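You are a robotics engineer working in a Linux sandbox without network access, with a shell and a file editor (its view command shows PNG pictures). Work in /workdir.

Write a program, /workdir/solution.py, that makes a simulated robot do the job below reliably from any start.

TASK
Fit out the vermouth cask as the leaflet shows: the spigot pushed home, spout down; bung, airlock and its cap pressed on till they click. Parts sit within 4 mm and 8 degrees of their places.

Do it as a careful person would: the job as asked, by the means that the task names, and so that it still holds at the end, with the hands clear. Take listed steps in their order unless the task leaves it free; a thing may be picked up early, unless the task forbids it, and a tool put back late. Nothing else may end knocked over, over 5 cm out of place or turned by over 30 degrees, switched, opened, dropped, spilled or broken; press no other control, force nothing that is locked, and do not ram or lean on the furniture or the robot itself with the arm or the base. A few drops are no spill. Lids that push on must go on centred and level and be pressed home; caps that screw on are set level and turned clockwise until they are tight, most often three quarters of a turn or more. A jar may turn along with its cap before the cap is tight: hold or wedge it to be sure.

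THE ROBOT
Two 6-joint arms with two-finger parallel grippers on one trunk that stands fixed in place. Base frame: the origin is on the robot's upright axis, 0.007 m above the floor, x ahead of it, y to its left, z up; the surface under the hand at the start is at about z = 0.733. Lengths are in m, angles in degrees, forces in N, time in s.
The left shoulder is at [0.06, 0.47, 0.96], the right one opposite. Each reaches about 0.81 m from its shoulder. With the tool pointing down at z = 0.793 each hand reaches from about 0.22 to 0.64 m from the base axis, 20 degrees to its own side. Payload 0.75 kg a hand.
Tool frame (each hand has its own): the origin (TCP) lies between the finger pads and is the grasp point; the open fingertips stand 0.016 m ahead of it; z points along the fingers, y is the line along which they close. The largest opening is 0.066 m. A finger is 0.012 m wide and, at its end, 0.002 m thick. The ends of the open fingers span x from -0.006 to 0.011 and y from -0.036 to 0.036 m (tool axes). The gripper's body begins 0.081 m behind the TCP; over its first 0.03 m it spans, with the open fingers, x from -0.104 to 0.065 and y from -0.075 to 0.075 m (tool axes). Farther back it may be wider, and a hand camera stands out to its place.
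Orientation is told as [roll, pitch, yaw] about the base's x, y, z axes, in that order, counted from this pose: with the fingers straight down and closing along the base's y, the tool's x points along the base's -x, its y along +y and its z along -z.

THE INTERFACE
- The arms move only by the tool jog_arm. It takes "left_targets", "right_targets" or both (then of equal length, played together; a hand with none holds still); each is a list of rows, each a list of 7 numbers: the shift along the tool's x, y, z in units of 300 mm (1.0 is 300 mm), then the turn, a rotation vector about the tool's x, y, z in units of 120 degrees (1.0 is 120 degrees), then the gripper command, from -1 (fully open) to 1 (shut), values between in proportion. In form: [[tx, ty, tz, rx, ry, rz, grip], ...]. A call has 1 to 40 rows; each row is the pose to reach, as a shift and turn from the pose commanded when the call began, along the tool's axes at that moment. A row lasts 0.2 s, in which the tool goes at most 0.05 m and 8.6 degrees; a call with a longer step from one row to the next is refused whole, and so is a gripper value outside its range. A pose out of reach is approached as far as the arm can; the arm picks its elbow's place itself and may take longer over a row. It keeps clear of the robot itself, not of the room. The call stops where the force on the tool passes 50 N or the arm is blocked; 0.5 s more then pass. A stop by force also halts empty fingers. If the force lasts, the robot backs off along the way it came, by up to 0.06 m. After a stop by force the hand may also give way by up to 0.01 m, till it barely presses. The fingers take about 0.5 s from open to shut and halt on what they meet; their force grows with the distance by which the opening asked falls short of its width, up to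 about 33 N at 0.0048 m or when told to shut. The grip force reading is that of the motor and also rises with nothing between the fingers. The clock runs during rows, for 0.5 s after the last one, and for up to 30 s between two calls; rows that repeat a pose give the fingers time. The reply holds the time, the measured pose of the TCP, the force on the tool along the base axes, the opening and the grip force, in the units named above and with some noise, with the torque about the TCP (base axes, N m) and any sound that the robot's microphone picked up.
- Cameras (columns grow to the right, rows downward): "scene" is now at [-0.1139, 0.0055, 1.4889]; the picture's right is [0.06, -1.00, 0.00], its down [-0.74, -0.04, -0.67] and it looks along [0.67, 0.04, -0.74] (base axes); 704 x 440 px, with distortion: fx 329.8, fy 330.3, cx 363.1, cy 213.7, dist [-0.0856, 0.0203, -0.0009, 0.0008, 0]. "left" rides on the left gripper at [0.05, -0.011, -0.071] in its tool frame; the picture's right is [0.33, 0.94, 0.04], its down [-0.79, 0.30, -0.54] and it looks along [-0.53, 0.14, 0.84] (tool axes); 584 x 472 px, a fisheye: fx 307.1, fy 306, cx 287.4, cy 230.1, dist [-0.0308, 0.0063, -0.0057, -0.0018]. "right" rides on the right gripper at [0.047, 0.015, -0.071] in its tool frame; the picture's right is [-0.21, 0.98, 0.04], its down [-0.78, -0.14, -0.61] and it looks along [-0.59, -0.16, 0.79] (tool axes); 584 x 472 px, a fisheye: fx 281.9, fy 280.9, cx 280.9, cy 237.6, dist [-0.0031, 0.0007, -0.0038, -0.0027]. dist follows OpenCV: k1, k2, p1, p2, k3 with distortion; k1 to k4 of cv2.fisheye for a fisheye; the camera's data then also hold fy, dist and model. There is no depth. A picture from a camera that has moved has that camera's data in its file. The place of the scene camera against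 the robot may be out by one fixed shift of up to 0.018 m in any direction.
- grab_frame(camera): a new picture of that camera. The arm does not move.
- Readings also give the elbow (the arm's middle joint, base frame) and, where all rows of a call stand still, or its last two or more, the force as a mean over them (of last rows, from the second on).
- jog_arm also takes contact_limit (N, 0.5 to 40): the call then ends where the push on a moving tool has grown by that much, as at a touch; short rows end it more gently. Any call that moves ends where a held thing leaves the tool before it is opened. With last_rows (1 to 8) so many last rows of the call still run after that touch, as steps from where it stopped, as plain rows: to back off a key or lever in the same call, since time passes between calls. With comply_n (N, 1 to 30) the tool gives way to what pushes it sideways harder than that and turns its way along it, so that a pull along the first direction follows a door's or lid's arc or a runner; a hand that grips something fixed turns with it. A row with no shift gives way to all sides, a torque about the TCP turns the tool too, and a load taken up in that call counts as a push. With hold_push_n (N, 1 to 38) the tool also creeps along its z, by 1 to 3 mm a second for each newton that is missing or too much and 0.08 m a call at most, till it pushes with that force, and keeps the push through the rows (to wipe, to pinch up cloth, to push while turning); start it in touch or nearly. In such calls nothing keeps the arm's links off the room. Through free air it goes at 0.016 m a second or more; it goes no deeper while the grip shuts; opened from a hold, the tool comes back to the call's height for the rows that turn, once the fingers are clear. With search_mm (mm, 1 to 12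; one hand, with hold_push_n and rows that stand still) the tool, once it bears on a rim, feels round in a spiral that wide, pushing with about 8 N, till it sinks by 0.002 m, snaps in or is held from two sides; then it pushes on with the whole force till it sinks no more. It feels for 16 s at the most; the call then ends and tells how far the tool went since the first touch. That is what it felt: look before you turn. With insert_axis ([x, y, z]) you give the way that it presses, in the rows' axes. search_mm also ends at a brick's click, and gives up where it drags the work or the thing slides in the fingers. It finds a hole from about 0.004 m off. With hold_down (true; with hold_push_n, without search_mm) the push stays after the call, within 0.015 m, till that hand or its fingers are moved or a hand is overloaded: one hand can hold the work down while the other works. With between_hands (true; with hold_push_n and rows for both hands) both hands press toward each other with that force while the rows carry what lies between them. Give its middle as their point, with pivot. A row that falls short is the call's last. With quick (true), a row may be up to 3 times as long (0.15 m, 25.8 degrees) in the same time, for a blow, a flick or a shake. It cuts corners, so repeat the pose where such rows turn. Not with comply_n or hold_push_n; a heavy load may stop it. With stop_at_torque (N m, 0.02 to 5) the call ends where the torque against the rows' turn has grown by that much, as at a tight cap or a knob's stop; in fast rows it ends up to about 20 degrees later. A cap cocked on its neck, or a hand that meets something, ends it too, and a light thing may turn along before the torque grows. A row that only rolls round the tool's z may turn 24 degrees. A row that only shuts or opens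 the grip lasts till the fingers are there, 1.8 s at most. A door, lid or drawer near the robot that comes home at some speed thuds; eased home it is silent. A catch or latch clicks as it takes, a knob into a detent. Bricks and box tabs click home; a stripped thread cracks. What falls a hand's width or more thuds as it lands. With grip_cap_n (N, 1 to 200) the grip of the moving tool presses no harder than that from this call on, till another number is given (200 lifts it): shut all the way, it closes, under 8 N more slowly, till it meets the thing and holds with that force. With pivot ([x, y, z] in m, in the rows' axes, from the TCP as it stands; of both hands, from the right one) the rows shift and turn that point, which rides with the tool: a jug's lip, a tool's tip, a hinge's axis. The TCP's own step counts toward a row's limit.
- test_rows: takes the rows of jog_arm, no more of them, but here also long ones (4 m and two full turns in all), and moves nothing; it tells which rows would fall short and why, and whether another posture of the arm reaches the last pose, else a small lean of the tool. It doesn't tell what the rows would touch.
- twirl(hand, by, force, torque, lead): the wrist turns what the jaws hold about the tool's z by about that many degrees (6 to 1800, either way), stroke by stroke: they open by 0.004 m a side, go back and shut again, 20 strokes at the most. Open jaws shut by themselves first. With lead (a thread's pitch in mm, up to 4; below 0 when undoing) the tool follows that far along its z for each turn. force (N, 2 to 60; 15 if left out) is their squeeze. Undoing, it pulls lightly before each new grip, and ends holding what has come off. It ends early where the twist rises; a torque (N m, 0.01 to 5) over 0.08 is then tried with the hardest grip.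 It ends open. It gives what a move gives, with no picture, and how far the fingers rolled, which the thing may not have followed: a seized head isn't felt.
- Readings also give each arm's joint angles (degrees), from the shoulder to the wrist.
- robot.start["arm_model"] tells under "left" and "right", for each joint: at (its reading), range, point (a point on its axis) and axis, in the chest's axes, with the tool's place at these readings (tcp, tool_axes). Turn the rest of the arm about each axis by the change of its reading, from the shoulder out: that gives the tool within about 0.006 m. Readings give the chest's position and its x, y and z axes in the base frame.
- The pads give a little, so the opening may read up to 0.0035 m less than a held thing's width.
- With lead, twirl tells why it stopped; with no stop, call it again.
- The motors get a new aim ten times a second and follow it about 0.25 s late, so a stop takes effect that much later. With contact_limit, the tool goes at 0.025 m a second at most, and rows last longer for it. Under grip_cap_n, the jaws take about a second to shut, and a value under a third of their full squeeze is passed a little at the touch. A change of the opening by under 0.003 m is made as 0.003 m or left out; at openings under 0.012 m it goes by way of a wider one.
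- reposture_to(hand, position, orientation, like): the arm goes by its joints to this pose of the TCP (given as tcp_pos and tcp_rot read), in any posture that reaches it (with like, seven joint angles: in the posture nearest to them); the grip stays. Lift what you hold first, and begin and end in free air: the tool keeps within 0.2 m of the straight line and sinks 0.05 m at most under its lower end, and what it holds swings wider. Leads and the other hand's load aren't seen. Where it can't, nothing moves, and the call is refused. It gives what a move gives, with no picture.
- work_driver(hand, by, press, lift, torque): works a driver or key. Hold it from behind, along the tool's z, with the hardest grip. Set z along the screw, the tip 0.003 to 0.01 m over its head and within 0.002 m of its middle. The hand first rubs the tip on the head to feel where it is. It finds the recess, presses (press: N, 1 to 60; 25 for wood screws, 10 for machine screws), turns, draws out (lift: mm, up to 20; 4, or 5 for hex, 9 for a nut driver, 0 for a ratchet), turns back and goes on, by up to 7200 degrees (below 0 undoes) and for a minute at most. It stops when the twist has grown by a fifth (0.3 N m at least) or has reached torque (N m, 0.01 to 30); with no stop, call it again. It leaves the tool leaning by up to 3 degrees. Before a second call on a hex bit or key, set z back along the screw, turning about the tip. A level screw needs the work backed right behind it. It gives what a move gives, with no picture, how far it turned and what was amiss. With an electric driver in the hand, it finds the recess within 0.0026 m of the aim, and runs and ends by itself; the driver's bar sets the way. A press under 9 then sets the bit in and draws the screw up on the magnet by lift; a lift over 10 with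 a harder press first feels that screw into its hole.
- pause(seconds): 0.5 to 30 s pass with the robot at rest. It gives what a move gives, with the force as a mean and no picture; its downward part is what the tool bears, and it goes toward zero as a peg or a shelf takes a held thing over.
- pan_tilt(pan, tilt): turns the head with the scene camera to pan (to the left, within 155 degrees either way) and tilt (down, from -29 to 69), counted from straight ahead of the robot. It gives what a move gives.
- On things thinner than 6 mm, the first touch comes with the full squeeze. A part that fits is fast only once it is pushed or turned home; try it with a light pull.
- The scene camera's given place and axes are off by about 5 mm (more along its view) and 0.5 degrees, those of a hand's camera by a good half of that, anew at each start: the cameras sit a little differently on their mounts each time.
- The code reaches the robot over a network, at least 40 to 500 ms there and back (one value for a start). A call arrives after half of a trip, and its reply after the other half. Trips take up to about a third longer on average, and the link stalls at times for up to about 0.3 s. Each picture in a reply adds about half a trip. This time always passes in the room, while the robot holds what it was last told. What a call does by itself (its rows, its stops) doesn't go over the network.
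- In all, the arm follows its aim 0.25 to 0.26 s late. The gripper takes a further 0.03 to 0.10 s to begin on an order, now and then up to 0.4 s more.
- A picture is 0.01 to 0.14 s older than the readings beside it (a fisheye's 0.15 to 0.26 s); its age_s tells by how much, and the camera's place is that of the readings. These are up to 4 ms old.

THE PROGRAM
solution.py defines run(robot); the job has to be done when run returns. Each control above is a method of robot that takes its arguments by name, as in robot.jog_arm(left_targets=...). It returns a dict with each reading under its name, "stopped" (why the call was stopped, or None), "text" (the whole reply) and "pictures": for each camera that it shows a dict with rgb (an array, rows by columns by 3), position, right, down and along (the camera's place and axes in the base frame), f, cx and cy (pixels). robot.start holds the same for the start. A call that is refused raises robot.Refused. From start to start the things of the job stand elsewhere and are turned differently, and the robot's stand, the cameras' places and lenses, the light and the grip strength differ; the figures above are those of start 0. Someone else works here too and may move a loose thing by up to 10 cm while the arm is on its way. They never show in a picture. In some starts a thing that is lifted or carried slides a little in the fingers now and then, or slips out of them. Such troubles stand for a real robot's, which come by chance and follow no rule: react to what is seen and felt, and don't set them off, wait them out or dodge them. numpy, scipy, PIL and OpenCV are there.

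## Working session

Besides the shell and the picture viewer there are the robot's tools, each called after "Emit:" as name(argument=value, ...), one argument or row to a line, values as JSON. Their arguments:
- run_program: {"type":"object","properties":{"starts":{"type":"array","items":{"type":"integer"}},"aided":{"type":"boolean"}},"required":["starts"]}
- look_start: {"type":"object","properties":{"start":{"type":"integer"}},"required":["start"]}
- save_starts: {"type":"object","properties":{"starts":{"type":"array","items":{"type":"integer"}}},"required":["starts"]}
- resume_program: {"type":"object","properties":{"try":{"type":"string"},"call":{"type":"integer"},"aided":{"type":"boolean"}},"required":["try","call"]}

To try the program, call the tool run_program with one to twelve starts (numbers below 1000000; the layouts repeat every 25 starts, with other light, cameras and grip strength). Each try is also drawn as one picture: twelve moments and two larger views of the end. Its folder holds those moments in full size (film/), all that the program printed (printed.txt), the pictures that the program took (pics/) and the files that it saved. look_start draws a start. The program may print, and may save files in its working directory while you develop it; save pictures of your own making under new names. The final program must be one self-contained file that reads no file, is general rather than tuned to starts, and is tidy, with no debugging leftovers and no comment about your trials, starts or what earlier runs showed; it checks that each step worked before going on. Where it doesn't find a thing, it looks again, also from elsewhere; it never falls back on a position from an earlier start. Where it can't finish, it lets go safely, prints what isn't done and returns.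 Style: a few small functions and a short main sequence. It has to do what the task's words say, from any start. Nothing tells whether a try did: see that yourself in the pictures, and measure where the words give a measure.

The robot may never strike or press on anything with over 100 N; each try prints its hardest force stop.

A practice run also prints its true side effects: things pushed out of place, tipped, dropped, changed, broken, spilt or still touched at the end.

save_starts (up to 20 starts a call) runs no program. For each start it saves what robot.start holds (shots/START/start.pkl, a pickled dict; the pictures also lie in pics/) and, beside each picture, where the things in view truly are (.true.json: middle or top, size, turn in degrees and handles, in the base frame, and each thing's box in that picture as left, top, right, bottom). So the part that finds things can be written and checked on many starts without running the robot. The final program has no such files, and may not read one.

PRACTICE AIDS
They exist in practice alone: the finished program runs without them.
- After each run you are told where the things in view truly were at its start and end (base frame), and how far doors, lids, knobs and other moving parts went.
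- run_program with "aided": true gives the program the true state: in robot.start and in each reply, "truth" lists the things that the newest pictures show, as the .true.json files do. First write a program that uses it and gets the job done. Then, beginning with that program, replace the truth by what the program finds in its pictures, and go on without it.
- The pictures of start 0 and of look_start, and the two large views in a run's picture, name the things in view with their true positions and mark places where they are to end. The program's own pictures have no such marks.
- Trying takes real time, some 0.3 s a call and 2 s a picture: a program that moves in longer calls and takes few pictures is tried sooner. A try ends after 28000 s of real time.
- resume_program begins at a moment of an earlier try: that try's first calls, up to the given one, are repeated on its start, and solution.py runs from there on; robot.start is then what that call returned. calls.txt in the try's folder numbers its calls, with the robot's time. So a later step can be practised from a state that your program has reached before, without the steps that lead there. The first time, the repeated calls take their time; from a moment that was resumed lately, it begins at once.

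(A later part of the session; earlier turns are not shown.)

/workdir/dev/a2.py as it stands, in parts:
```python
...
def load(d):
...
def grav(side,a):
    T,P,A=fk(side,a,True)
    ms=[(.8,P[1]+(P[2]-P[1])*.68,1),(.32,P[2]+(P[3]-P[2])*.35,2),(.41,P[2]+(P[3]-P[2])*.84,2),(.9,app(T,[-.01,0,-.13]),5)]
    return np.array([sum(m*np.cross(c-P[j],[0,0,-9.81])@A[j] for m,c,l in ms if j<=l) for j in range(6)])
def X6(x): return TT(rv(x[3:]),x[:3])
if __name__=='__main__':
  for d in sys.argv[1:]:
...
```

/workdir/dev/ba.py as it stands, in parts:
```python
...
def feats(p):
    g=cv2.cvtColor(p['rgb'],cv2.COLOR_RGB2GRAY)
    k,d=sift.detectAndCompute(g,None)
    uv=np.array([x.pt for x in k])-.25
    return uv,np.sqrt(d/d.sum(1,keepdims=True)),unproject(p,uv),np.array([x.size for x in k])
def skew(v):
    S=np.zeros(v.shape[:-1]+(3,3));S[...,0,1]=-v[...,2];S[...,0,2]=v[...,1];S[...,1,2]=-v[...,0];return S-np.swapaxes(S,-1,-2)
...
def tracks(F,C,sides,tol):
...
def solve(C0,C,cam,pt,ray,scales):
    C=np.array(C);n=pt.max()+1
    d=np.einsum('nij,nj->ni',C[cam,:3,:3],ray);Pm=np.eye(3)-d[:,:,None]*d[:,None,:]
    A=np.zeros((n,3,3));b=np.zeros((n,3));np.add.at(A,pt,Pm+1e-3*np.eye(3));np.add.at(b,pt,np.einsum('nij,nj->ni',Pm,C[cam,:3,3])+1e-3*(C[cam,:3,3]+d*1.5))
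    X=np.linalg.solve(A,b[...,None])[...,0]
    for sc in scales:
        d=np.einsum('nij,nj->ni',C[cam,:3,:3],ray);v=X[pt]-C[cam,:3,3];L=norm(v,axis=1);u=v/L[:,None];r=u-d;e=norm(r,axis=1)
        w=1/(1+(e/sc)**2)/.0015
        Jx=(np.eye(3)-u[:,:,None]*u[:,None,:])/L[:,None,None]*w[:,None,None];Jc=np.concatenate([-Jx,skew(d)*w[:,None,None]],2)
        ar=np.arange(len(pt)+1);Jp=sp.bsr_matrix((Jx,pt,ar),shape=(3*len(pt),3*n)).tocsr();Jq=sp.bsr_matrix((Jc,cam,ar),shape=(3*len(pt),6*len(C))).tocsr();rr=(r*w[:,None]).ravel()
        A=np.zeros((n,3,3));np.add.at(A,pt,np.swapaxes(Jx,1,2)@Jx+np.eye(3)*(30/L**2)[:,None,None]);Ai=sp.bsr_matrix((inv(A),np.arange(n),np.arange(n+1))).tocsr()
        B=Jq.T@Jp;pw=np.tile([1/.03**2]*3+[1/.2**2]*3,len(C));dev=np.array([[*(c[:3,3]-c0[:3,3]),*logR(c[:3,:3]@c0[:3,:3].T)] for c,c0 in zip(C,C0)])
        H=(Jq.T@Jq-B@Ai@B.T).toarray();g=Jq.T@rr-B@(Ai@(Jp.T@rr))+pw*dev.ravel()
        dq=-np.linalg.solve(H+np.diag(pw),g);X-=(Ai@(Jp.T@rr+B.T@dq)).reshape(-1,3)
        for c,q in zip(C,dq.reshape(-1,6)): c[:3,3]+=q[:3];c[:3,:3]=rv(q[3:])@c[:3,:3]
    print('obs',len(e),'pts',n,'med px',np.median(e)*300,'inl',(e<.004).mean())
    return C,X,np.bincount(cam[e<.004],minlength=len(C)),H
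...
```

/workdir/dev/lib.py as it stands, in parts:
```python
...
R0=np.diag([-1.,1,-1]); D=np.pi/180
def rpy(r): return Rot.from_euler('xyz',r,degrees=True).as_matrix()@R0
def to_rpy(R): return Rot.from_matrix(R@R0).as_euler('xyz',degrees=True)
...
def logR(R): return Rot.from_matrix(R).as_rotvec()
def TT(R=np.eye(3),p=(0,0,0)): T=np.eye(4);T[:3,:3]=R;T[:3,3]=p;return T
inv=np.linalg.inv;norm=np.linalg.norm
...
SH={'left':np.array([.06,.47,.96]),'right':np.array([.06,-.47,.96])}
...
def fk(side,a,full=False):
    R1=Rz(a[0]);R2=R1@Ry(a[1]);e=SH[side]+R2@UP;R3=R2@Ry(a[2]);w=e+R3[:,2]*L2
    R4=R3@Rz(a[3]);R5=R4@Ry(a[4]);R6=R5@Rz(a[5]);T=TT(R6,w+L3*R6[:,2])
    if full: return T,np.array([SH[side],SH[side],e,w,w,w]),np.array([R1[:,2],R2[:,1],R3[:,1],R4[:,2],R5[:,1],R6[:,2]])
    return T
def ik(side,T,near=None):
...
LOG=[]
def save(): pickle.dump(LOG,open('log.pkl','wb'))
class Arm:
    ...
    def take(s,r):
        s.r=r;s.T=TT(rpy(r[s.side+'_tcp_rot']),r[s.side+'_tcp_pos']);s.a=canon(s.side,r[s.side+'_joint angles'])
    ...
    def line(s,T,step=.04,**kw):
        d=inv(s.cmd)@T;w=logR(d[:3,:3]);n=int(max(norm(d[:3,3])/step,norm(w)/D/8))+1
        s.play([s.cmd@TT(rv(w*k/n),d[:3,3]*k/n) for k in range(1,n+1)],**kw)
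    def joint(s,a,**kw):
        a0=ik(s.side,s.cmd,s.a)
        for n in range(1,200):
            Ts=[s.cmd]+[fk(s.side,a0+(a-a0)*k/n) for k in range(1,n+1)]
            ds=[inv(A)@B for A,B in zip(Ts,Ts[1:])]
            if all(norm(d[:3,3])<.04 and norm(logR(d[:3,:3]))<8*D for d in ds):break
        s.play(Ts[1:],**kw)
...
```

```bash
cd /workdir; cat > dev/a3.py <<'E'
from ba import *
from a2 import load,grav,X6
import sys,os
NP=36
def campose(v,x):
    x=x[:NP] if v['side']=='left' else x[NP:]
    T=fk(v['side'],v['q']+x[:6]+x[12:18]*v['g']+x[24:30]*v['dir']+x[30:36]*np.tanh(v['g']/.05));S=TT(p=SH[v['side']])
    return S@X6(x[18:24])@inv(S)@T@v['M']@X6(x[6:12])
def solve2(V,sig,cam,pt,ray,scales,x=None):
    n=pt.max()+1;X=None
    if x is None:x=np.zeros(2*NP)
    for it,sc in enumerate(scales):
        C=np.array([campose(v,x) for v in V])
        if it%6==0:
            G=np.zeros((len(V),6,2*NP))
            for i,v in enumerate(V):
                for k in (range(NP) if v['side']=='left' else range(NP,2*NP)):
                    c=campose(v,x+np.eye(2*NP)[k]*1e-5);G[i,:,k]=np.r_[c[:3,3]-C[i,:3,3],logR(c[:3,:3]@C[i,:3,:3].T)]/1e-5
            G=G.reshape(-1,2*NP)
        d=np.einsum('nij,nj->ni',C[cam,:3,:3],ray)
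        if it in(0,4,8):
            Pm=np.eye(3)-d[:,:,None]*d[:,None,:]
            A=np.zeros((n,3,3));b=np.zeros((n,3));np.add.at(A,pt,Pm+1e-4*np.eye(3));np.add.at(b,pt,np.einsum('nij,nj->ni',Pm,C[cam,:3,3])+1e-4*(C[cam,:3,3]+d*1.5))
            X=np.linalg.solve(A,b[...,None])[...,0]
        v=X[pt]-C[cam,:3,3];L=norm(v,axis=1);u=v/L[:,None];r=u-d;e=norm(r,axis=1)
        w=1/(1+(e/sc)**2)/.0015
        Jx=(np.eye(3)-u[:,:,None]*u[:,None,:])/L[:,None,None]*w[:,None,None];Jc=np.concatenate([-Jx,skew(d)*w[:,None,None]],2)
        ar=np.arange(len(pt)+1);Jp=sp.bsr_matrix((Jx,pt,ar),shape=(3*len(pt),3*n)).tocsr();Jq=sp.bsr_matrix((Jc,cam,ar),shape=(3*len(pt),6*len(C))).tocsr();rr=(r*w[:,None]).ravel()
        A=np.zeros((n,3,3));np.add.at(A,pt,np.swapaxes(Jx,1,2)@Jx+np.eye(3)*(3/L**2)[:,None,None]);Ai=sp.bsr_matrix((inv(A),np.arange(n),np.arange(n+1))).tocsr()
        B=Jq.T@Jp;H=G.T@(Jq.T@Jq-B@Ai@B.T).toarray()@G+np.diag(sig**-2.);g=G.T@(Jq.T@rr-B@(Ai@(Jp.T@rr)))+x/sig**2
        dx=-np.linalg.solve(H,g);x=x+dx;X-=(Ai@(Jp.T@rr+B.T@(G@dx))).reshape(-1,3)
    print('med px %.4f cost %.1f'%(np.median(e)*300,np.sum(e**2/(e**2+.003**2))))
    return x,np.sqrt(np.diag(inv(H))),C,X
if __name__=='__main__':
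  for d in sys.argv[1:]:
    V=load(d)
    for v in V:v['g']=grav(v['side'],v['q'])
    if not os.path.exists(d+'/tr.pkl'): pickle.dump(tracks([feats(v['pic']) for v in V],[v['C'] for v in V],[v['side'] for v in V],.005),open(d+'/tr.pkl','wb'))
    tr=pickle.load(open(d+'/tr.pkl','rb'));print(d)
    for use in([0,0,0,0],[1,0,0,0],[1,1,0,0],[1,0,1,1]):
        sig=np.tile(np.r_[[.5*D]*3,[3*D]*3,[.003]*3,[.5*D]*3,[use[0]*.3*D]*6,[use[1]*.005]*3,[use[1]*D]*3,[use[2]*.2*D]*6,0,0,0,[use[3]*.2*D]*3]+1e-8,2)
        x,sd,C,X=solve2(V,sig,*tr,[.1]*3+[.03]*3+[.01]*4+[.003]*8)
        if use==[1,0,0,0]: pickle.dump((C,X,x),open(d+'/ba2.pkl','wb'))
        for y in(x[:NP],x[NP:]): print(use,'off',np.round(y[:6]/D,2),'m',np.round(y[6:9]*1e3,1),np.round(y[9:12]/D,2),*(['c',np.round(y[13:17]/D,2)] if use[0] else []),*(['B',np.round(y[18:21]*1e3,1),np.round(y[21:24]/D,2)] if use[1] else []),*(['b',np.round(y[24:30]/D,3),np.round(y[33:]/D,2)] if use[2] else []))
E
time python3 dev/a3.py runs/005_start{0,10,20} | tr -s ' '
```

```text
runs/005_start0
med px 0.3594 cost 5427.7
[0, 0, 0, 0] off [ 0.14 -0.56 -0.24 0.3 -1.3 0.38] m [ 0.8 1.1 -1.8] [ 0.05 -0.08 -0.07]
[0, 0, 0, 0] off [-0.95 -0.71 0.01 2.91 -2.27 -1.22] m [-0.6 -2.3 -3.8] [0.27 0.07 0.03]
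med px 0.3457 cost 5306.4
[1, 0, 0, 0] off [ 0.09 -0.67 -0.12 0.3 -1.24 0.37] m [ 0.7 1.3 -2.3] [ 0.05 -0.09 -0.07] c [ 0.01 -0.02 -0.01 -0.08]
[1, 0, 0, 0] off [-0.93 -0.81 0.14 2.93 -2.25 -1.22] m [-0.6 -1.6 -5.1] [0.26 0.07 0.03] c [ 0.01 -0.01 -0.33 -0.35]
med px 0.3394 cost 5259.1
[1, 1, 0, 0] off [ 0.07 -0.56 -0.13 0.3 -1.22 0.36] m [ 0.6 1.3 -2.6] [ 0.04 -0.08 -0.06] c [-0. -0.05 -0.05 -0.1 ] B [-3.1 1. -6.9] [-0.55 0.86 0.3 ]
[1, 1, 0, 0] off [-0.11 -0.44 -0.19 2.92 -2.28 -1.18] m [-0.3 -2. -4.3] [0.27 0.06 0.01] c [ 0. 0.03 -0.15 -0.25] B [ 1.8 -1.4 3.5] [-0.37 0.78 -0.45]
med px 0.3391 cost 5272.3
[1, 0, 1, 1] off [ 0.09 -0.66 -0.23 0.29 -1.23 0.38] m [ 0.7 1.3 -2.3] [ 0.05 -0.08 -0.07] c [ 0. -0. -0.06 -0.15] b [ 0.008 0.007 -0. -0.005 0. 0.002] [0. 0.01 0.05]
[1, 0, 1, 1] off [-0.93 -0.79 0.25 2.93 -2.25 -1.22] m [-0.6 -1.6 -5.2] [0.25 0.07 0.02] c [ 0.01 -0.04 -0.34 -0.31] b [-0.002 0.009 -0.004 -0.007 -0.003 -0.004] [-0.01 -0. -0.04]
runs/005_start10
med px 0.3809 cost 5262.5
[0, 0, 0, 0] off [ 0.14 0.13 -0.11 0.86 2.23 2.91] m [-0. -1.4 2.1] [ 0.01 -0.21 -0.05]
[0, 0, 0, 0] off [-0.96 0. -0.26 3.83 1.09 0.83] m [-0.5 1.8 0.1] [-0.22 -0.17 -0.07]
med px 0.3508 cost 5018.4
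[1, 0, 0, 0] off [0.07 0.03 0.13 0.86 2.3 2.91] m [-0.1 -1.3 1.6] [-0. -0.19 -0.04] c [ 0. -0.06 0.01 -0.04]
[1, 0, 0, 0] off [-0.95 -0.18 0.49 3.84 1.09 0.82] m [-0.4 2.5 -1.5] [-0.23 -0.21 -0.09] c [ 0.01 -0.15 -0.43 -0.25]
med px 0.3419 cost 4944.1
[1, 1, 0, 0] off [0.02 0.13 0.03 0.87 2.32 2.89] m [-0.2 -1.3 1.5] [-0.02 -0.18 -0.03] c [-0.01 -0.06 -0.04 -0.07] B [-0.8 2.4 0.8] [ 0.13 -1.07 0.09]
[1, 1, 0, 0] off [-0.16 0.13 0.31 3.83 1.04 0.84] m [-0.2 2. -0.4] [-0.2 -0.21 -0.1 ] c [ 0.01 -0.13 -0.2 -0.08] B [ 0.3 -0.8 -0.8] [ 0.33 -1.24 -0.63]
med px 0.3500 cost 4996.7
[1, 0, 1, 1] off [ 0.07 -0. 0.12 0.87 2.3 2.92] m [-0.1 -1.2 1.6] [-0. -0.19 -0.04] c [ 0.01 -0.06 -0.01 -0.05] b [ 0.003 -0.014 -0.001 -0.005 0.002 -0.005] [ 0. -0. -0.01]
[1, 0, 1, 1] off [-0.95 -0.19 0.63 3.83 1.08 0.83] m [-0.4 2.5 -1.5] [-0.22 -0.21 -0.1 ] c [ 0.01 -0.18 -0.47 -0.21] b [ 0.005 0.007 -0.002 0.003 -0.001 0.012] [ 0.01 -0. 0.01]
runs/005_start20
med px 0.3476 cost 6006.5
[0, 0, 0, 0] off [ 0.6 0.16 0.25 -0.53 2.53 0.28] m [-0. 1.3 -5.2] [-0.19 0.02 0.02]
[0, 0, 0, 0] off [ 1.16 0.31 0.02 -2.3 1.43 -3.96] m [-0.5 -1.3 -2.5] [0.29 0.22 0.01]
med px 0.3379 cost 5925.5
[1, 0, 0, 0] off [ 0.57 0.11 0.38 -0.54 2.54 0.26] m [-0. 1.7 -5.7] [-0.18 0.01 0.02] c [ 0. -0.03 -0.16 -0.11]
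[1, 0, 0, 0] off [ 1.17 0.2 0.53 -2.29 1.42 -3.95] m [-0.4 -1.4 -2.3] [0.29 0.22 0.01] c [ 0. -0.11 0.11 0.24]
med px 0.3342 cost 5886.3
[1, 1, 0, 0] off [ 0.04 0.19 0.36 -0.54 2.51 0.26] m [-0.1 1.5 -5.4] [-0.18 0.01 0.02] c [ 0. -0.03 -0.09 -0.04] B [ 3.1 0.3 -0.4] [-0.51 -1.86 0.15]
[1, 1, 0, 0] off [ 0.16 0.06 0.76 -2.28 1.49 -3.96] m [-0.5 -1. -3.2] [0.27 0.21 0.01] c [-0. -0.18 -0.12 0.15] B [-2.4 0. 5.7] [-0.61 -1.69 0.65]
med px 0.3336 cost 5880.4
[1, 0, 1, 1] off [ 0.58 0.06 0.3 -0.54 2.56 0.27] m [-0.1 1.8 -5.8] [-0.18 0.01 0.02] c [ 0.01 -0.01 -0.21 -0.24] b [ 0.003 -0.015 0. -0.011 0.009 -0.003] [-0. 0.01 -0. ]
[1, 0, 1, 1] off [ 1.18 0.18 0.43 -2.29 1.44 -3.96] m [-0.4 -1.3 -2.3] [0.29 0.22 0.01] c [ 0. -0.09 0.09 0.18] b [-0.003 -0.002 -0.001 -0.003 0.001 -0.012] [-0. 0.01 0.02]
real	0m39.493s
user	1m7.745s
sys	0m1.743s
```

```bash
cd /workdir
python3 -c "import matplotlib; print(matplotlib.__version__)"; python3 -c "import sklearn" ; python3 -c "import torch"; python3 -c "import numba"; which gcc
cat > dev/plot.py <<'E'
import cv2,numpy as np
COL=[(255,0,0),(0,0,255),(0,160,0),(200,0,200),(0,160,200),(0,0,0),(200,200,0)]
def panel(series,title='',w=440,h=330,line=False):
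    im=np.full((h,w,3),255,np.uint8);X=np.concatenate([s[0] for s in series]);Y=np.concatenate([s[1] for s in series])
    x0,x1,y0,y1=X.min(),X.max()+1e-9,Y.min(),Y.max()+1e-9
    f=lambda x,y:(int(50+(x-x0)/(x1-x0)*(w-65)),int(h-25-(y-y0)/(y1-y0)*(h-45)))
    for k in np.linspace(0,1,5):
        x=x0+k*(x1-x0);y=y0+k*(y1-y0);cv2.line(im,f(x,y0),f(x,y1),(220,)*3);cv2.line(im,f(x0,y),f(x1,y),(220,)*3)
        cv2.putText(im,'%.3g'%x,(f(x,y0)[0]-20,h-8),0,.4,(0,0,0));cv2.putText(im,'%.3g'%y,(0,f(x0,y)[1]+4),0,.4,(0,0,0))
    for k,(xs,ys) in enumerate(series):
        for x,y in zip(xs,ys): cv2.circle(im,f(x,y),2,COL[k%7],-1)
        if line: cv2.polylines(im,[np.array([f(x,y) for x,y in zip(xs,ys)])],False,COL[k%7])
    cv2.putText(im,title,(60,14),0,.5,(0,0,0));return im
def grid(ims,cols,out='/workdir/dev/v.jpg'):
    h=max(i.shape[0] for i in ims);w=max(i.shape[1] for i in ims)
    M=np.zeros((h*((len(ims)+cols-1)//cols),w*cols,3),np.uint8)
    for k,i in enumerate(ims): M[k//cols*h:k//cols*h+i.shape[0],k%cols*w:k%cols*w+i.shape[1]]=i
    cv2.imwrite(out,M)
E
cat > dev/a4.py <<'E'
from a2 import *
from plot import *
VV=[[v for v in load(f'runs/005_start{s}') if v['side']==a][2:] for s in(0,10,20) for a in('left','right')]
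grid([panel([([v['q'][j]/D if j in(0,3,4,5) else grav(v['side'],v['q'])[j] for v in V],[(v['qc']-v['q'])[j]/D for v in V]) for V in VV],f'j{j+1}') for j in range(6)],3)
E
python3 dev/a4.py
```

```text
Traceback (most recent call last):
  File "<string>", line 1, in <module>
    import matplotlib; print(matplotlib.__version__)
    ^^^^^^^^^^^^^^^^^
ModuleNotFoundError: No module named 'matplotlib'
Traceback (most recent call last):
  File "<string>", line 1, in <module>
    import sklearn
ModuleNotFoundError: No module named 'sklearn'
Traceback (most recent call last):
  File "<string>", line 1, in <module>
    import torch
ModuleNotFoundError: No module named 'torch'
Traceback (most recent call last):
  File "<string>", line 1, in <module>
    import numba
ModuleNotFoundError: No module named 'numba'
which: no gcc in (/usr/local/sbin:/usr/local/bin:/usr/sbin:/usr/bin:/sbin:/bin)
```

View /workdir/dev/v.jpg

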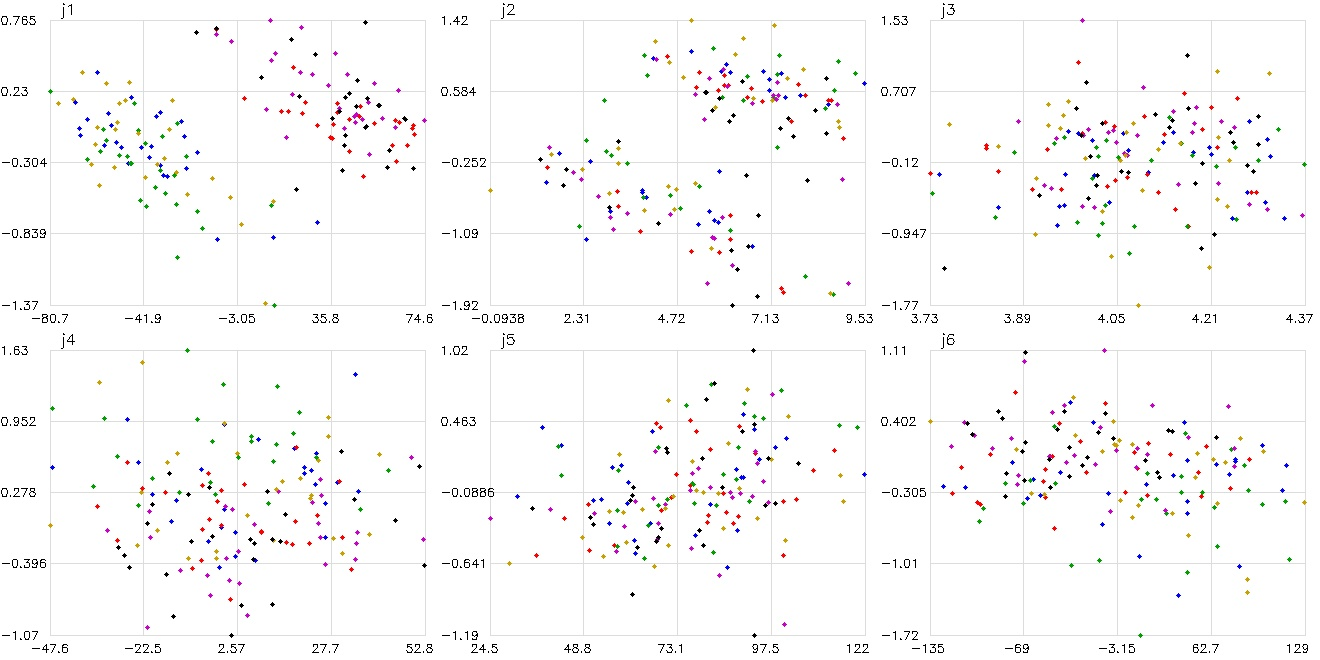

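```bash
cd /workdir; cat >> dev/lib.py <<'E'
    def sync(s,T):
        s.take(s.robot.reposture_to(hand=s.side,position=[float(x) for x in T[:3,3]],orientation=[float(x) for x in to_rpy(T[:3,:3])],like=s.r[s.side+'_joint angles']));s.cmd=T.copy()
        LOG.append(dict(kind='move',side=s.side,cmd=s.cmd,T=s.T,a=s.a,r=s.r))
    def show(s,tag=''):
        r=s.r;print(tag,'t',r['t'],'cmd',np.round(s.cmd[:3,3],4),np.round(to_rpy(s.cmd[:3,:3]),1),'got',r[s.side+'_tcp_pos'],r[s.side+'_tcp_rot'],r.get(s.side+'_mean force',r[s.side+'_ft_force']),r[s.side+'_gripper_width'],r['stopped'],[l for l in r['text'].split('\n') if not l.startswith(('left','right','chest','head','t:'))],list(r['pictures']))
E
cat > solution.py <<'E'
import sys;sys.path.insert(0,'/workdir/dev')
from lib import *
def run(robot):
    rng=np.random.default_rng(1)
    arm=Arm(robot,'right');s='right'
    T=TT(R0,[.35,-.25,1.05]);t=time.time()
    arm.sync(T);arm.show('sync %.1f'%(time.time()-t))
    arm.line(T);arm.show('hold')
    arm.sync(arm.T);arm.show('sync here')
    arm.line(T);arm.show('hold')
    print(robot.test_rows(right_targets=[[0,0,0,0,0,0,-1],[-2,0,0,0,0,0,-1]])['text'])
    t=time.time()
    for p,r in (([.35,-.25,1.05],[0,0,0]),([.45,-.05,1.05],[25,-25,30]),([.25,-.35,1.0],[0,0,-50]),([.5,-.4,.9],[30,0,0])):
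        a=ik(s,TT(rpy(r),p));arm.joint(a,hold=3)
        for k in range(12):
            arm.joint(a+rng.normal(0,1.5*D,6),hold=3)
        for k in list(range(0,9))+list(range(8,-9,-1)):
            arm.joint(a+k*.15*D,hold=2)
    print(time.time()-t)
    for g in(-.5,0,.5,.8,1,-1):
        arm.line(arm.cmd,g=g,hold=0);arm.show(g)
    z=[t for t in robot.start['truth'] if t['name']=='vermouth cask'][0]['foot_top_z'][0]
    arm.joint(ik(s,TT(R0,[.24,-.2,.95])));arm.line(TT(R0,[.24,-.2,z+.05]),g=1);arm.show()
    arm.line(TT(R0,[.24,-.2,z-.01]),step=.005,contact_limit=6);arm.show('contact')
    arm.line(arm.cmd);arm.show('hold')
    arm.line(TT(p=[0,0,.02])@arm.cmd);arm.show('up20')
    arm.line(arm.cmd,hold=15,hold_push_n=10);arm.show('push')
    arm.line(arm.cmd);arm.show('hold')
    arm.line(TT(p=[0,0,.02])@arm.cmd);arm.show('up20')
    arm.line(arm.cmd,hold=15,hold_push_n=15,search_mm=4);arm.show('search')
    arm.line(arm.cmd);arm.show('hold')
    arm.line(TT(p=[0,0,.02])@arm.cmd);arm.show('up20')
    arm.sync(TT(R0,[.24,-.2,z+.03]));arm.show('sync')
    for k in range(9):
        arm.line(TT(p=[0,0,-.005])@arm.cmd);arm.show('down')
    arm.line(TT(p=[0,0,.08])@arm.cmd);arm.show('up')
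    save()
E
```

```text
(no output)
```

Emit:
run_program(
  starts=[20,23],
  aided=true,
)

```text
start 20: the program ran to its end; ended at 272 s after 189 calls; force stops 0; side effects: none; picture: runs/006_start20/film.png
truly, at the start (base frame, m): vermouth cask middle [0.393, 0.057, 0.837], turned -94.0 degrees; wooden spigot middle [0.329, 0.319, 0.748], turned 116.0 degrees; spigot handle middle [0.525, -0.132, 0.755], turned -19.0 degrees; copper drip cup middle [0.337, -0.216, 0.748], turned 145.0 degrees; airlock float middle [0.372, -0.102, 0.761], turned -106.0 degrees; bored bung middle [0.351, -0.292, 0.748], turned 86.0 degrees; airlock body middle [0.299, -0.113, 0.754], turned -142.0 degrees; airlock cap middle [0.523, 0.218, 0.748], turned 86.0 degrees; tap rest middle [0.423, 0.247, 0.756], turned -127.0 degrees; fittings block middle [0.443, -0.179, 0.746], turned -94.0 degrees; leaflet middle [0.69, 0.168, 0.858], turned -98.0 degrees
truly, at the end (base frame, m): vermouth cask middle [0.393, 0.057, 0.837], turned -94.0 degrees; wooden spigot middle [0.329, 0.319, 0.748], turned 116.0 degrees; spigot handle middle [0.525, -0.132, 0.755], turned -19.0 degrees; copper drip cup middle [0.337, -0.216, 0.748], turned 145.0 degrees; airlock float middle [0.372, -0.102, 0.761], turned -106.0 degrees; bored bung middle [0.351, -0.292, 0.748], turned 86.0 degrees; airlock body middle [0.299, -0.113, 0.754], turned -142.0 degrees; airlock cap middle [0.523, 0.218, 0.748], turned 86.0 degrees; fittings block middle [0.443, -0.179, 0.746], turned -94.0 degrees; tap rest middle [0.423, 0.247, 0.756], turned -127.0 degrees; leaflet middle [0.69, 0.168, 0.858], turned -98.0 degrees
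 got [0.2399, -0.2006, 0.7545] [-0.1, 0.1, -0.3] [1.4, 2.34, 6.53] 0.0 None [] []
up20 t 241.0 cmd [ 0.24  -0.2    0.744] [-0.  0.  0.] got [0.2371, -0.2048, 0.7635] [-1.3, 0.9, -0.3] [5.67, 8.96, -10.15] 0.0 None [] []
push t 242.7 cmd [ 0.24  -0.2    0.744] [-0.  0.  0.] got [0.2396, -0.2013, 0.7542] [-0.2, 0.2, -0.3] [2.14, 3.89, 1.37] 0.0 None [] []
hold t 244.0 cmd [ 0.24  -0.2    0.744] [-0.  0.  0.] got [0.2397, -0.2011, 0.7542] [-0.2, 0.1, -0.3] [1.03, 2.66, 6.27] 0.0 None [] []
up20 t 245.3 cmd [ 0.24  -0.2    0.764] [-0.  0.  0.] got [0.2366, -0.2058, 0.7631] [-1.3, 0.9, -0.3] [5.47, 9.06, -10.67] 0.0 None [] []
search t 258.0 cmd [ 0.24  -0.2    0.764] [-0.  0.  0.] got [0.2389, -0.2023, 0.7534] [-0.2, 0.1, -0.3] [0.64, 1.78, 5.92] 0.0 None [] []
hold t 259.3 cmd [ 0.24  -0.2    0.764] [-0.  0.  0.] got [0.2389, -0.2023, 0.7534] [-0.2, 0.1, -0.3] [0.26, 1.61, 6.38] 0.0 None [] []
up20 t 260.6 cmd [ 0.24  -0.2    0.784] [-0.  0.  0.] got [0.2359, -0.2067, 0.7632] [-1.3, 0.9, -0.3] [4.77, 8.26, -10.62] 0.0 None [] []
sync t 261.6 cmd [ 0.24  -0.2    0.764] [0. 0. 0.] got [0.2375, -0.2045, 0.7624] [-0.7, 0.5, -0.3] [-5.4, -7.8, 6.5] 0.0 None [] []
down t 262.9 cmd [ 0.24  -0.2    0.759] [0. 0. 0.] got [0.2376, -0.2041, 0.7571] [-0.7, 0.5, -0.2] [-4.37, -8.1, 6.76] 0.0 None [] []
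down t 264.2 cmd [ 0.24  -0.2    0.754] [0. 0. 0.] got [0.2379, -0.2034, 0.7526] [-0.6, 0.5, -0.2] [-5.21, -7.28, 6.39] 0.0 None [] []
down t 265.1 cmd [ 0.24  -0.2    0.749] [0. 0. 0.] got [0.2379, -0.2034, 0.7526] [-0.6, 0.5, -0.2] [-4.6, -5.8, 7.2] 0.0 None [] []
down t 266.0 cmd [ 0.24  -0.2    0.744] [0. 0. 0.] got [0.2379, -0.2034, 0.7526] [-0.6, 0.5, -0.2] [-6.4, -6.2, 6.9] 0.0 None [] []
down t 266.9 cmd [ 0.24  -0.2    0.739] [0. 0. 0.] got [0.2379, -0.2034, 0.7526] [-0.6, 0.5, -0.2] [-5.8, -6.7, 6.9] 0.0 None [] []
down t 267.8 cmd [ 0.24  -0.2    0.734] [0. 0. 0.] got [0.2379, -0.2034, 0.7526] [-0.6, 0.5, -0.2] [-5.0, -6.7, 6.0] 0.0 None [] []
down t 268.7 cmd [ 0.24  -0.2    0.729] [0. 0. 0.] got [0.2379, -0.2034, 0.7526] [-0.6, 0.5, -0.2] [-4.9, -7.0, 6.5] 0.0 None [] []
down t 269.6 cmd [ 0.24  -0.2    0.724] [0. 0. 0.] got [0.2379, -0.2034, 0.7526] [-0.6, 0.5, -0.2] [-5.8, -7.4, 7.0] 0.0 None [] []
down t 270.5 cmd [ 0.24  -0.2    0.719] [0. 0. 0.] got [0.2379, -0.2034, 0.7526] [-0.6, 0.5, -0.2] [-5.2, -6.8, 6.5] 0.0 None [] []
up t 272.0 cmd [ 0.24  -0.2    0.799] [0. 0. 0.] got [0.2374, -0.2066, 0.8229] [-1.9, 1.3, -0.2] [-1.17, 0.12, -9.76] 0.0 None [] []

start 23: the program ran to its end; ended at 267 s after 189 calls; force stops 0; side effects: none; picture: runs/006_start23/film.png
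truly, at the start (base frame, m): vermouth cask middle [0.462, 0.053, 0.838], turned -91.0 degrees; wooden spigot middle [0.573, 0.177, 0.756], turned 178.0 degrees; spigot handle middle [0.448, -0.117, 0.763], turned 94.0 degrees; copper drip cup middle [0.503, -0.073, 0.757], turned -63.0 degrees; airlock float middle [0.374, -0.32, 0.768], turned 31.0 degrees; bored bung middle [0.389, -0.173, 0.756], turned -1.0 degrees; airlock body middle [0.637, -0.082, 0.762], turned 133.0 degrees; airlock cap middle [0.33, 0.171, 0.756], turned 48.0 degrees; fittings block middle [0.526, -0.218, 0.754], turned -84.0 degrees; tap rest middle [0.523, 0.294, 0.763], turned -81.0 degrees
truly, at the end (base frame, m): vermouth cask middle [0.462, 0.053, 0.838], turned -91.0 degrees; wooden spigot middle [0.573, 0.177, 0.756], turned 178.0 degrees; copper drip cup middle [0.503, -0.073, 0.757], turned -63.0 degrees; airlock float middle [0.374, -0.32, 0.768], turned 31.0 degrees; bored bung middle [0.389, -0.173, 0.756], turned -1.0 degrees; airlock body middle [0.637, -0.082, 0.762], turned 133.0 degrees; airlock cap middle [0.33, 0.171, 0.756], turned 48.0 degrees; fittings block middle [0.526, -0.218, 0.754], turned -84.0 degrees; tap rest middle [0.523, 0.294, 0.763], turned -81.0 degrees
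[0.3, 0.0, -0.1] [1.97, 0.21, 11.95] 0.0 None [] []
up20 t 245.3 cmd [ 0.24  -0.2    0.774] [-0.  0.  0.] got [0.2374, -0.206, 0.7626] [-1.5, 1.2, -0.3] [5.27, 5.63, -10.73] 0.0 None [] []
STOP stopped in row 16 (right hand): it sank and bears again, or is held from two sides; the commanded pose is now the measured one
search t 251.9 cmd [ 0.24  -0.2    0.774] [-0.  0.  0.] got [0.2382, -0.2024, 0.7426] [-0.3, 4.4, -0.8] [-1.15, -3.56, 13.22] 0.0 stopped in row 16 (right hand): it sank and bears again, or is held from two sides; the commanded pose is now the measured one ['the right tool went since the first touch: [-0.0024, -0.0036, -0.0151]', 'stopped in row 16 (right hand): it sank and bears again, or is held from two sides; the commanded pose is now the measured one'] []
hold t 253.2 cmd [ 0.24  -0.2    0.774] [-0.  0.  0.] got [0.2382, -0.2024, 0.7426] [-0.3, 4.4, -0.8] [-2.0, -1.75, 0.29] 0.0 None [] []
up20 t 254.5 cmd [ 0.24  -0.2    0.794] [-0.  0.  0.] got [0.2365, -0.2076, 0.7542] [-1.7, 5.3, -1.2] [0.36, -0.5, -11.59] 0.0 None [] []
sync t 255.6 cmd [ 0.24  -0.2    0.774] [0. 0. 0.] got [0.2371, -0.2047, 0.7632] [-1.4, 1.3, 0.0] [8.2, 11.8, -8.5] 0.0 None [] []
down t 256.8 cmd [ 0.24  -0.2    0.769] [0. 0. 0.] got [0.2382, -0.2029, 0.7626] [-0.8, 0.8, 0.1] [6.9, 8.51, -3.31] 0.0 None [] []
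down t 258.1 cmd [ 0.24  -0.2    0.764] [0. 0. 0.] got [0.24, -0.2002, 0.7624] [0.0, 0.2, 0.1] [3.66, 3.88, 4.3] 0.0 None [] []
down t 259.6 cmd [ 0.24  -0.2    0.759] [0. 0. 0.] got [0.2404, -0.1998, 0.7597] [0.2, 0.1, 0.1] [2.99, 4.13, 6.84] 0.0 None [] []
down t 260.8 cmd [ 0.24  -0.2    0.754] [0. 0. 0.] got [0.2408, -0.1988, 0.7585] [0.4, -0.1, 0.1] [2.36, 2.17, 10.81] 0.0 None [] []
down t 261.7 cmd [ 0.24  -0.2    0.749] [0. 0. 0.] got [0.2408, -0.1988, 0.7585] [0.4, -0.1, 0.1] [1.7, 1.4, 10.9] 0.0 None [] []
down t 262.6 cmd [ 0.24  -0.2    0.744] [0. 0. 0.] got [0.2408, -0.1988, 0.7585] [0.4, -0.1, 0.1] [2.6, 1.0, 10.9] 0.0 None [] []
down t 263.5 cmd [ 0.24  -0.2    0.739] [0. 0. 0.] got [0.2408, -0.1988, 0.7585] [0.4, -0.1, 0.1] [1.4, 1.4, 11.0] 0.0 None [] []
down t 264.4 cmd [ 0.24  -0.2    0.734] [0. 0. 0.] got [0.2409, -0.1988, 0.7585] [0.4, -0.1, 0.1] [2.1, 1.6, 10.4] 0.0 None [] []
down t 265.2 cmd [ 0.24  -0.2    0.729] [0. 0. 0.] got [0.2409, -0.1988, 0.7584] [0.4, -0.1, 0.1] [2.3, 1.1, 10.7] 0.0 None [] []
up t 266.7 cmd [ 0.24  -0.2    0.809] [0. 0. 0.] got [0.2356, -0.2074, 0.8237] [-1.9, 1.5, -0.2] [-0.53, -2.22, -9.98] 0.0 None [] []
```

```bash
cd /workdir; cat runs/006_start20/printed.txt | tr -s ' '; cat > dev/a4.py <<'E'
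from a2 import *
from plot import *
S=[]
for s in(20,23):
    V=[v for v in pickle.load(open(f'runs/006_start{s}/log.pkl','rb')) if v['kind']=='move'][3:160];rows=[]
    for v in V:
        r=v['r'];T,P,A=fk('right',v['a'],True);F=np.array(r.get('right_mean force',r['right_ft_force']));M=np.array(r['right_wrist_torque'])
        tau=np.cross(A,T[:3,3]-P)@F+A@M
        rows.append([ik('right',v['cmd'],v['a'])/D,(v['a']+ik('right',v['T'],v['a']))/2/D,tau])
    S.append(np.array(rows))
    print([np.round(np.polyfit((S[-1][:,0,j]-S[-1][:,1,j]),S[-1][:,2,j],1),2) for j in range(6)])
grid([panel([(np.arange(len(R)),R[:,0,j]-R[:,1,j]) for R in S],f'j{j+1}',line=True) for j in range(6)]+[panel([(R[:,0,j]-R[:,1,j],R[:,2,j]) for R in S],f'j{j+1}',h=220) for j in range(6)],3)
E
python3 dev/a4.py
```

```text
sync 0.7 t 1.1 cmd [ 0.35 -0.25 1.05] [0. 0. 0.] got [0.3509, -0.247, 1.038] [-1.2, 1.6, 0.1] [12.5, 10.5, 5.0] 0.066 None [] []
hold t 2.4 cmd [ 0.35 -0.25 1.05] [0. 0. 0.] got [0.3511, -0.2478, 1.0375] [-1.2, 1.6, 0.1] [12.97, 11.23, 5.19] 0.066 None [] []
sync here t 3.3 cmd [ 0.3511 -0.2478 1.0375] [-1.2 1.6 0.1] got [0.3512, -0.2475, 1.0367] [-1.2, 1.7, 0.1] [-0.4, 0.0, 3.5] 0.066 None [] []
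hold t 4.6 cmd [ 0.35 -0.25 1.05] [-0. 0. 0.] got [0.351, -0.2473, 1.0367] [-1.2, 1.7, 0.1] [7.59, 5.91, -0.39] 0.066 None [] []
right hand would fall short: row 2 (row 2: the arm is stretched; short by 0.405 m and 0.0 degrees; no clear posture reaches the last pose from here)
146.90062546730042
-0.5 t 225.6 cmd [ 0.5117 -0.4143 0.9125] [28.3 -3.9 -0.1] got [0.5059, -0.4137, 0.8912] [28.7, -0.8, 0.0] [0.36, 0.59, -8.48] 0.0499 None [] []
0 t 226.5 cmd [ 0.5117 -0.4143 0.9125] [28.3 -3.9 -0.1] got [0.5059, -0.4139, 0.8913] [28.6, -0.8, 0.0] [4.78, -0.34, -7.31] 0.033 None [] []
0.5 t 227.4 cmd [ 0.5117 -0.4143 0.9125] [28.3 -3.9 -0.1] got [0.5059, -0.414, 0.8913] [28.6, -0.8, 0.1] [6.86, -0.77, -6.21] 0.0169 None [] []
0.8 t 228.3 cmd [ 0.5117 -0.4143 0.9125] [28.3 -3.9 -0.1] got [0.5058, -0.4141, 0.8914] [28.5, -0.8, 0.1] [6.64, -0.43, -6.51] 0.0059 None [] []
1 t 229.2 cmd [ 0.5117 -0.4143 0.9125] [28.3 -3.9 -0.1] got [0.5058, -0.4142, 0.8914] [28.5, -0.8, 0.1] [6.96, -0.57, -6.15] 0.0 None [] []
-1 t 230.5 cmd [ 0.5117 -0.4143 0.9125] [28.3 -3.9 -0.1] got [0.5059, -0.4143, 0.8918] [28.4, -0.9, 0.1] [7.68, -1.41, -6.2] 0.066 None [] []
 t 236.1 cmd [ 0.24 -0.2 0.784] [-0. 0. 0.] got [0.2374, -0.1986, 0.7843] [-0.1, 0.1, -0.2] [2.16, 1.5, 5.79] 0.0 None [] []
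contact t 238.4 cmd [ 0.24 -0.2 0.724] [-0. 0. 0.] got [0.2399, -0.2006, 0.7545] [-0.2, 0.1, -0.3] [0.7, 3.0, 6.4] 0.0 None [] []
hold t 239.7 cmd [ 0.24 -0.2 0.724] [-0. 0. 0.] got [0.2399, -0.2006, 0.7545] [-0.1, 0.1, -0.3] [1.4, 2.34, 6.53] 0.0 None [] []
up20 t 241.0 cmd [ 0.24 -0.2 0.744] [-0. 0. 0.] got [0.2371, -0.2048, 0.7635] [-1.3, 0.9, -0.3] [5.67, 8.96, -10.15] 0.0 None [] []
push t 242.7 cmd [ 0.24 -0.2 0.744] [-0. 0. 0.] got [0.2396, -0.2013, 0.7542] [-0.2, 0.2, -0.3] [2.14, 3.89, 1.37] 0.0 None [] []
hold t 244.0 cmd [ 0.24 -0.2 0.744] [-0. 0. 0.] got [0.2397, -0.2011, 0.7542] [-0.2, 0.1, -0.3] [1.03, 2.66, 6.27] 0.0 None [] []
up20 t 245.3 cmd [ 0.24 -0.2 0.764] [-0. 0. 0.] got [0.2366, -0.2058, 0.7631] [-1.3, 0.9, -0.3] [5.47, 9.06, -10.67] 0.0 None [] []
search t 258.0 cmd [ 0.24 -0.2 0.764] [-0. 0. 0.] got [0.2389, -0.2023, 0.7534] [-0.2, 0.1, -0.3] [0.64, 1.78, 5.92] 0.0 None [] []
hold t 259.3 cmd [ 0.24 -0.2 0.764] [-0. 0. 0.] got [0.2389, -0.2023, 0.7534] [-0.2, 0.1, -0.3] [0.26, 1.61, 6.38] 0.0 None [] []
up20 t 260.6 cmd [ 0.24 -0.2 0.784] [-0. 0. 0.] got [0.2359, -0.2067, 0.7632] [-1.3, 0.9, -0.3] [4.77, 8.26, -10.62] 0.0 None [] []
sync t 261.6 cmd [ 0.24 -0.2 0.764] [0. 0. 0.] got [0.2375, -0.2045, 0.7624] [-0.7, 0.5, -0.3] [-5.4, -7.8, 6.5] 0.0 None [] []
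down t 262.9 cmd [ 0.24 -0.2 0.759] [0. 0. 0.] got [0.2376, -0.2041, 0.7571] [-0.7, 0.5, -0.2] [-4.37, -8.1, 6.76] 0.0 None [] []
down t 264.2 cmd [ 0.24 -0.2 0.754] [0. 0. 0.] got [0.2379, -0.2034, 0.7526] [-0.6, 0.5, -0.2] [-5.21, -7.28, 6.39] 0.0 None [] []
down t 265.1 cmd [ 0.24 -0.2 0.749] [0. 0. 0.] got [0.2379, -0.2034, 0.7526] [-0.6, 0.5, -0.2] [-4.6, -5.8, 7.2] 0.0 None [] []
down t 266.0 cmd [ 0.24 -0.2 0.744] [0. 0. 0.] got [0.2379, -0.2034, 0.7526] [-0.6, 0.5, -0.2] [-6.4, -6.2, 6.9] 0.0 None [] []
down t 266.9 cmd [ 0.24 -0.2 0.739] [0. 0. 0.] got [0.2379, -0.2034, 0.7526] [-0.6, 0.5, -0.2] [-5.8, -6.7, 6.9] 0.0 None [] []
down t 267.8 cmd [ 0.24 -0.2 0.734] [0. 0. 0.] got [0.2379, -0.2034, 0.7526] [-0.6, 0.5, -0.2] [-5.0, -6.7, 6.0] 0.0 None [] []
down t 268.7 cmd [ 0.24 -0.2 0.729] [0. 0. 0.] got [0.2379, -0.2034, 0.7526] [-0.6, 0.5, -0.2] [-4.9, -7.0, 6.5] 0.0 None [] []
down t 269.6 cmd [ 0.24 -0.2 0.724] [0. 0. 0.] got [0.2379, -0.2034, 0.7526] [-0.6, 0.5, -0.2] [-5.8, -7.4, 7.0] 0.0 None [] []
down t 270.5 cmd [ 0.24 -0.2 0.719] [0. 0. 0.] got [0.2379, -0.2034, 0.7526] [-0.6, 0.5, -0.2] [-5.2, -6.8, 6.5] 0.0 None [] []
up t 272.0 cmd [ 0.24 -0.2 0.799] [0. 0. 0.] got [0.2374, -0.2066, 0.8229] [-1.9, 1.3, -0.2] [-1.17, 0.12, -9.76] 0.0 None [] []
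[array([-0.77,  0.12]), array([-1.53, -1.15]), array([-4.34, -1.  ]), array([-0.62,  0.01]), array([-1.26,  0.05]), array([-0.05,  0.01])]
[array([-0.81,  0.18]), array([-1.74, -1.33]), array([-5.41, -1.52]), array([-0.45, -0.01]), array([-2.4 ,  0.03]), array([-0.1 ,  0.01])]
```

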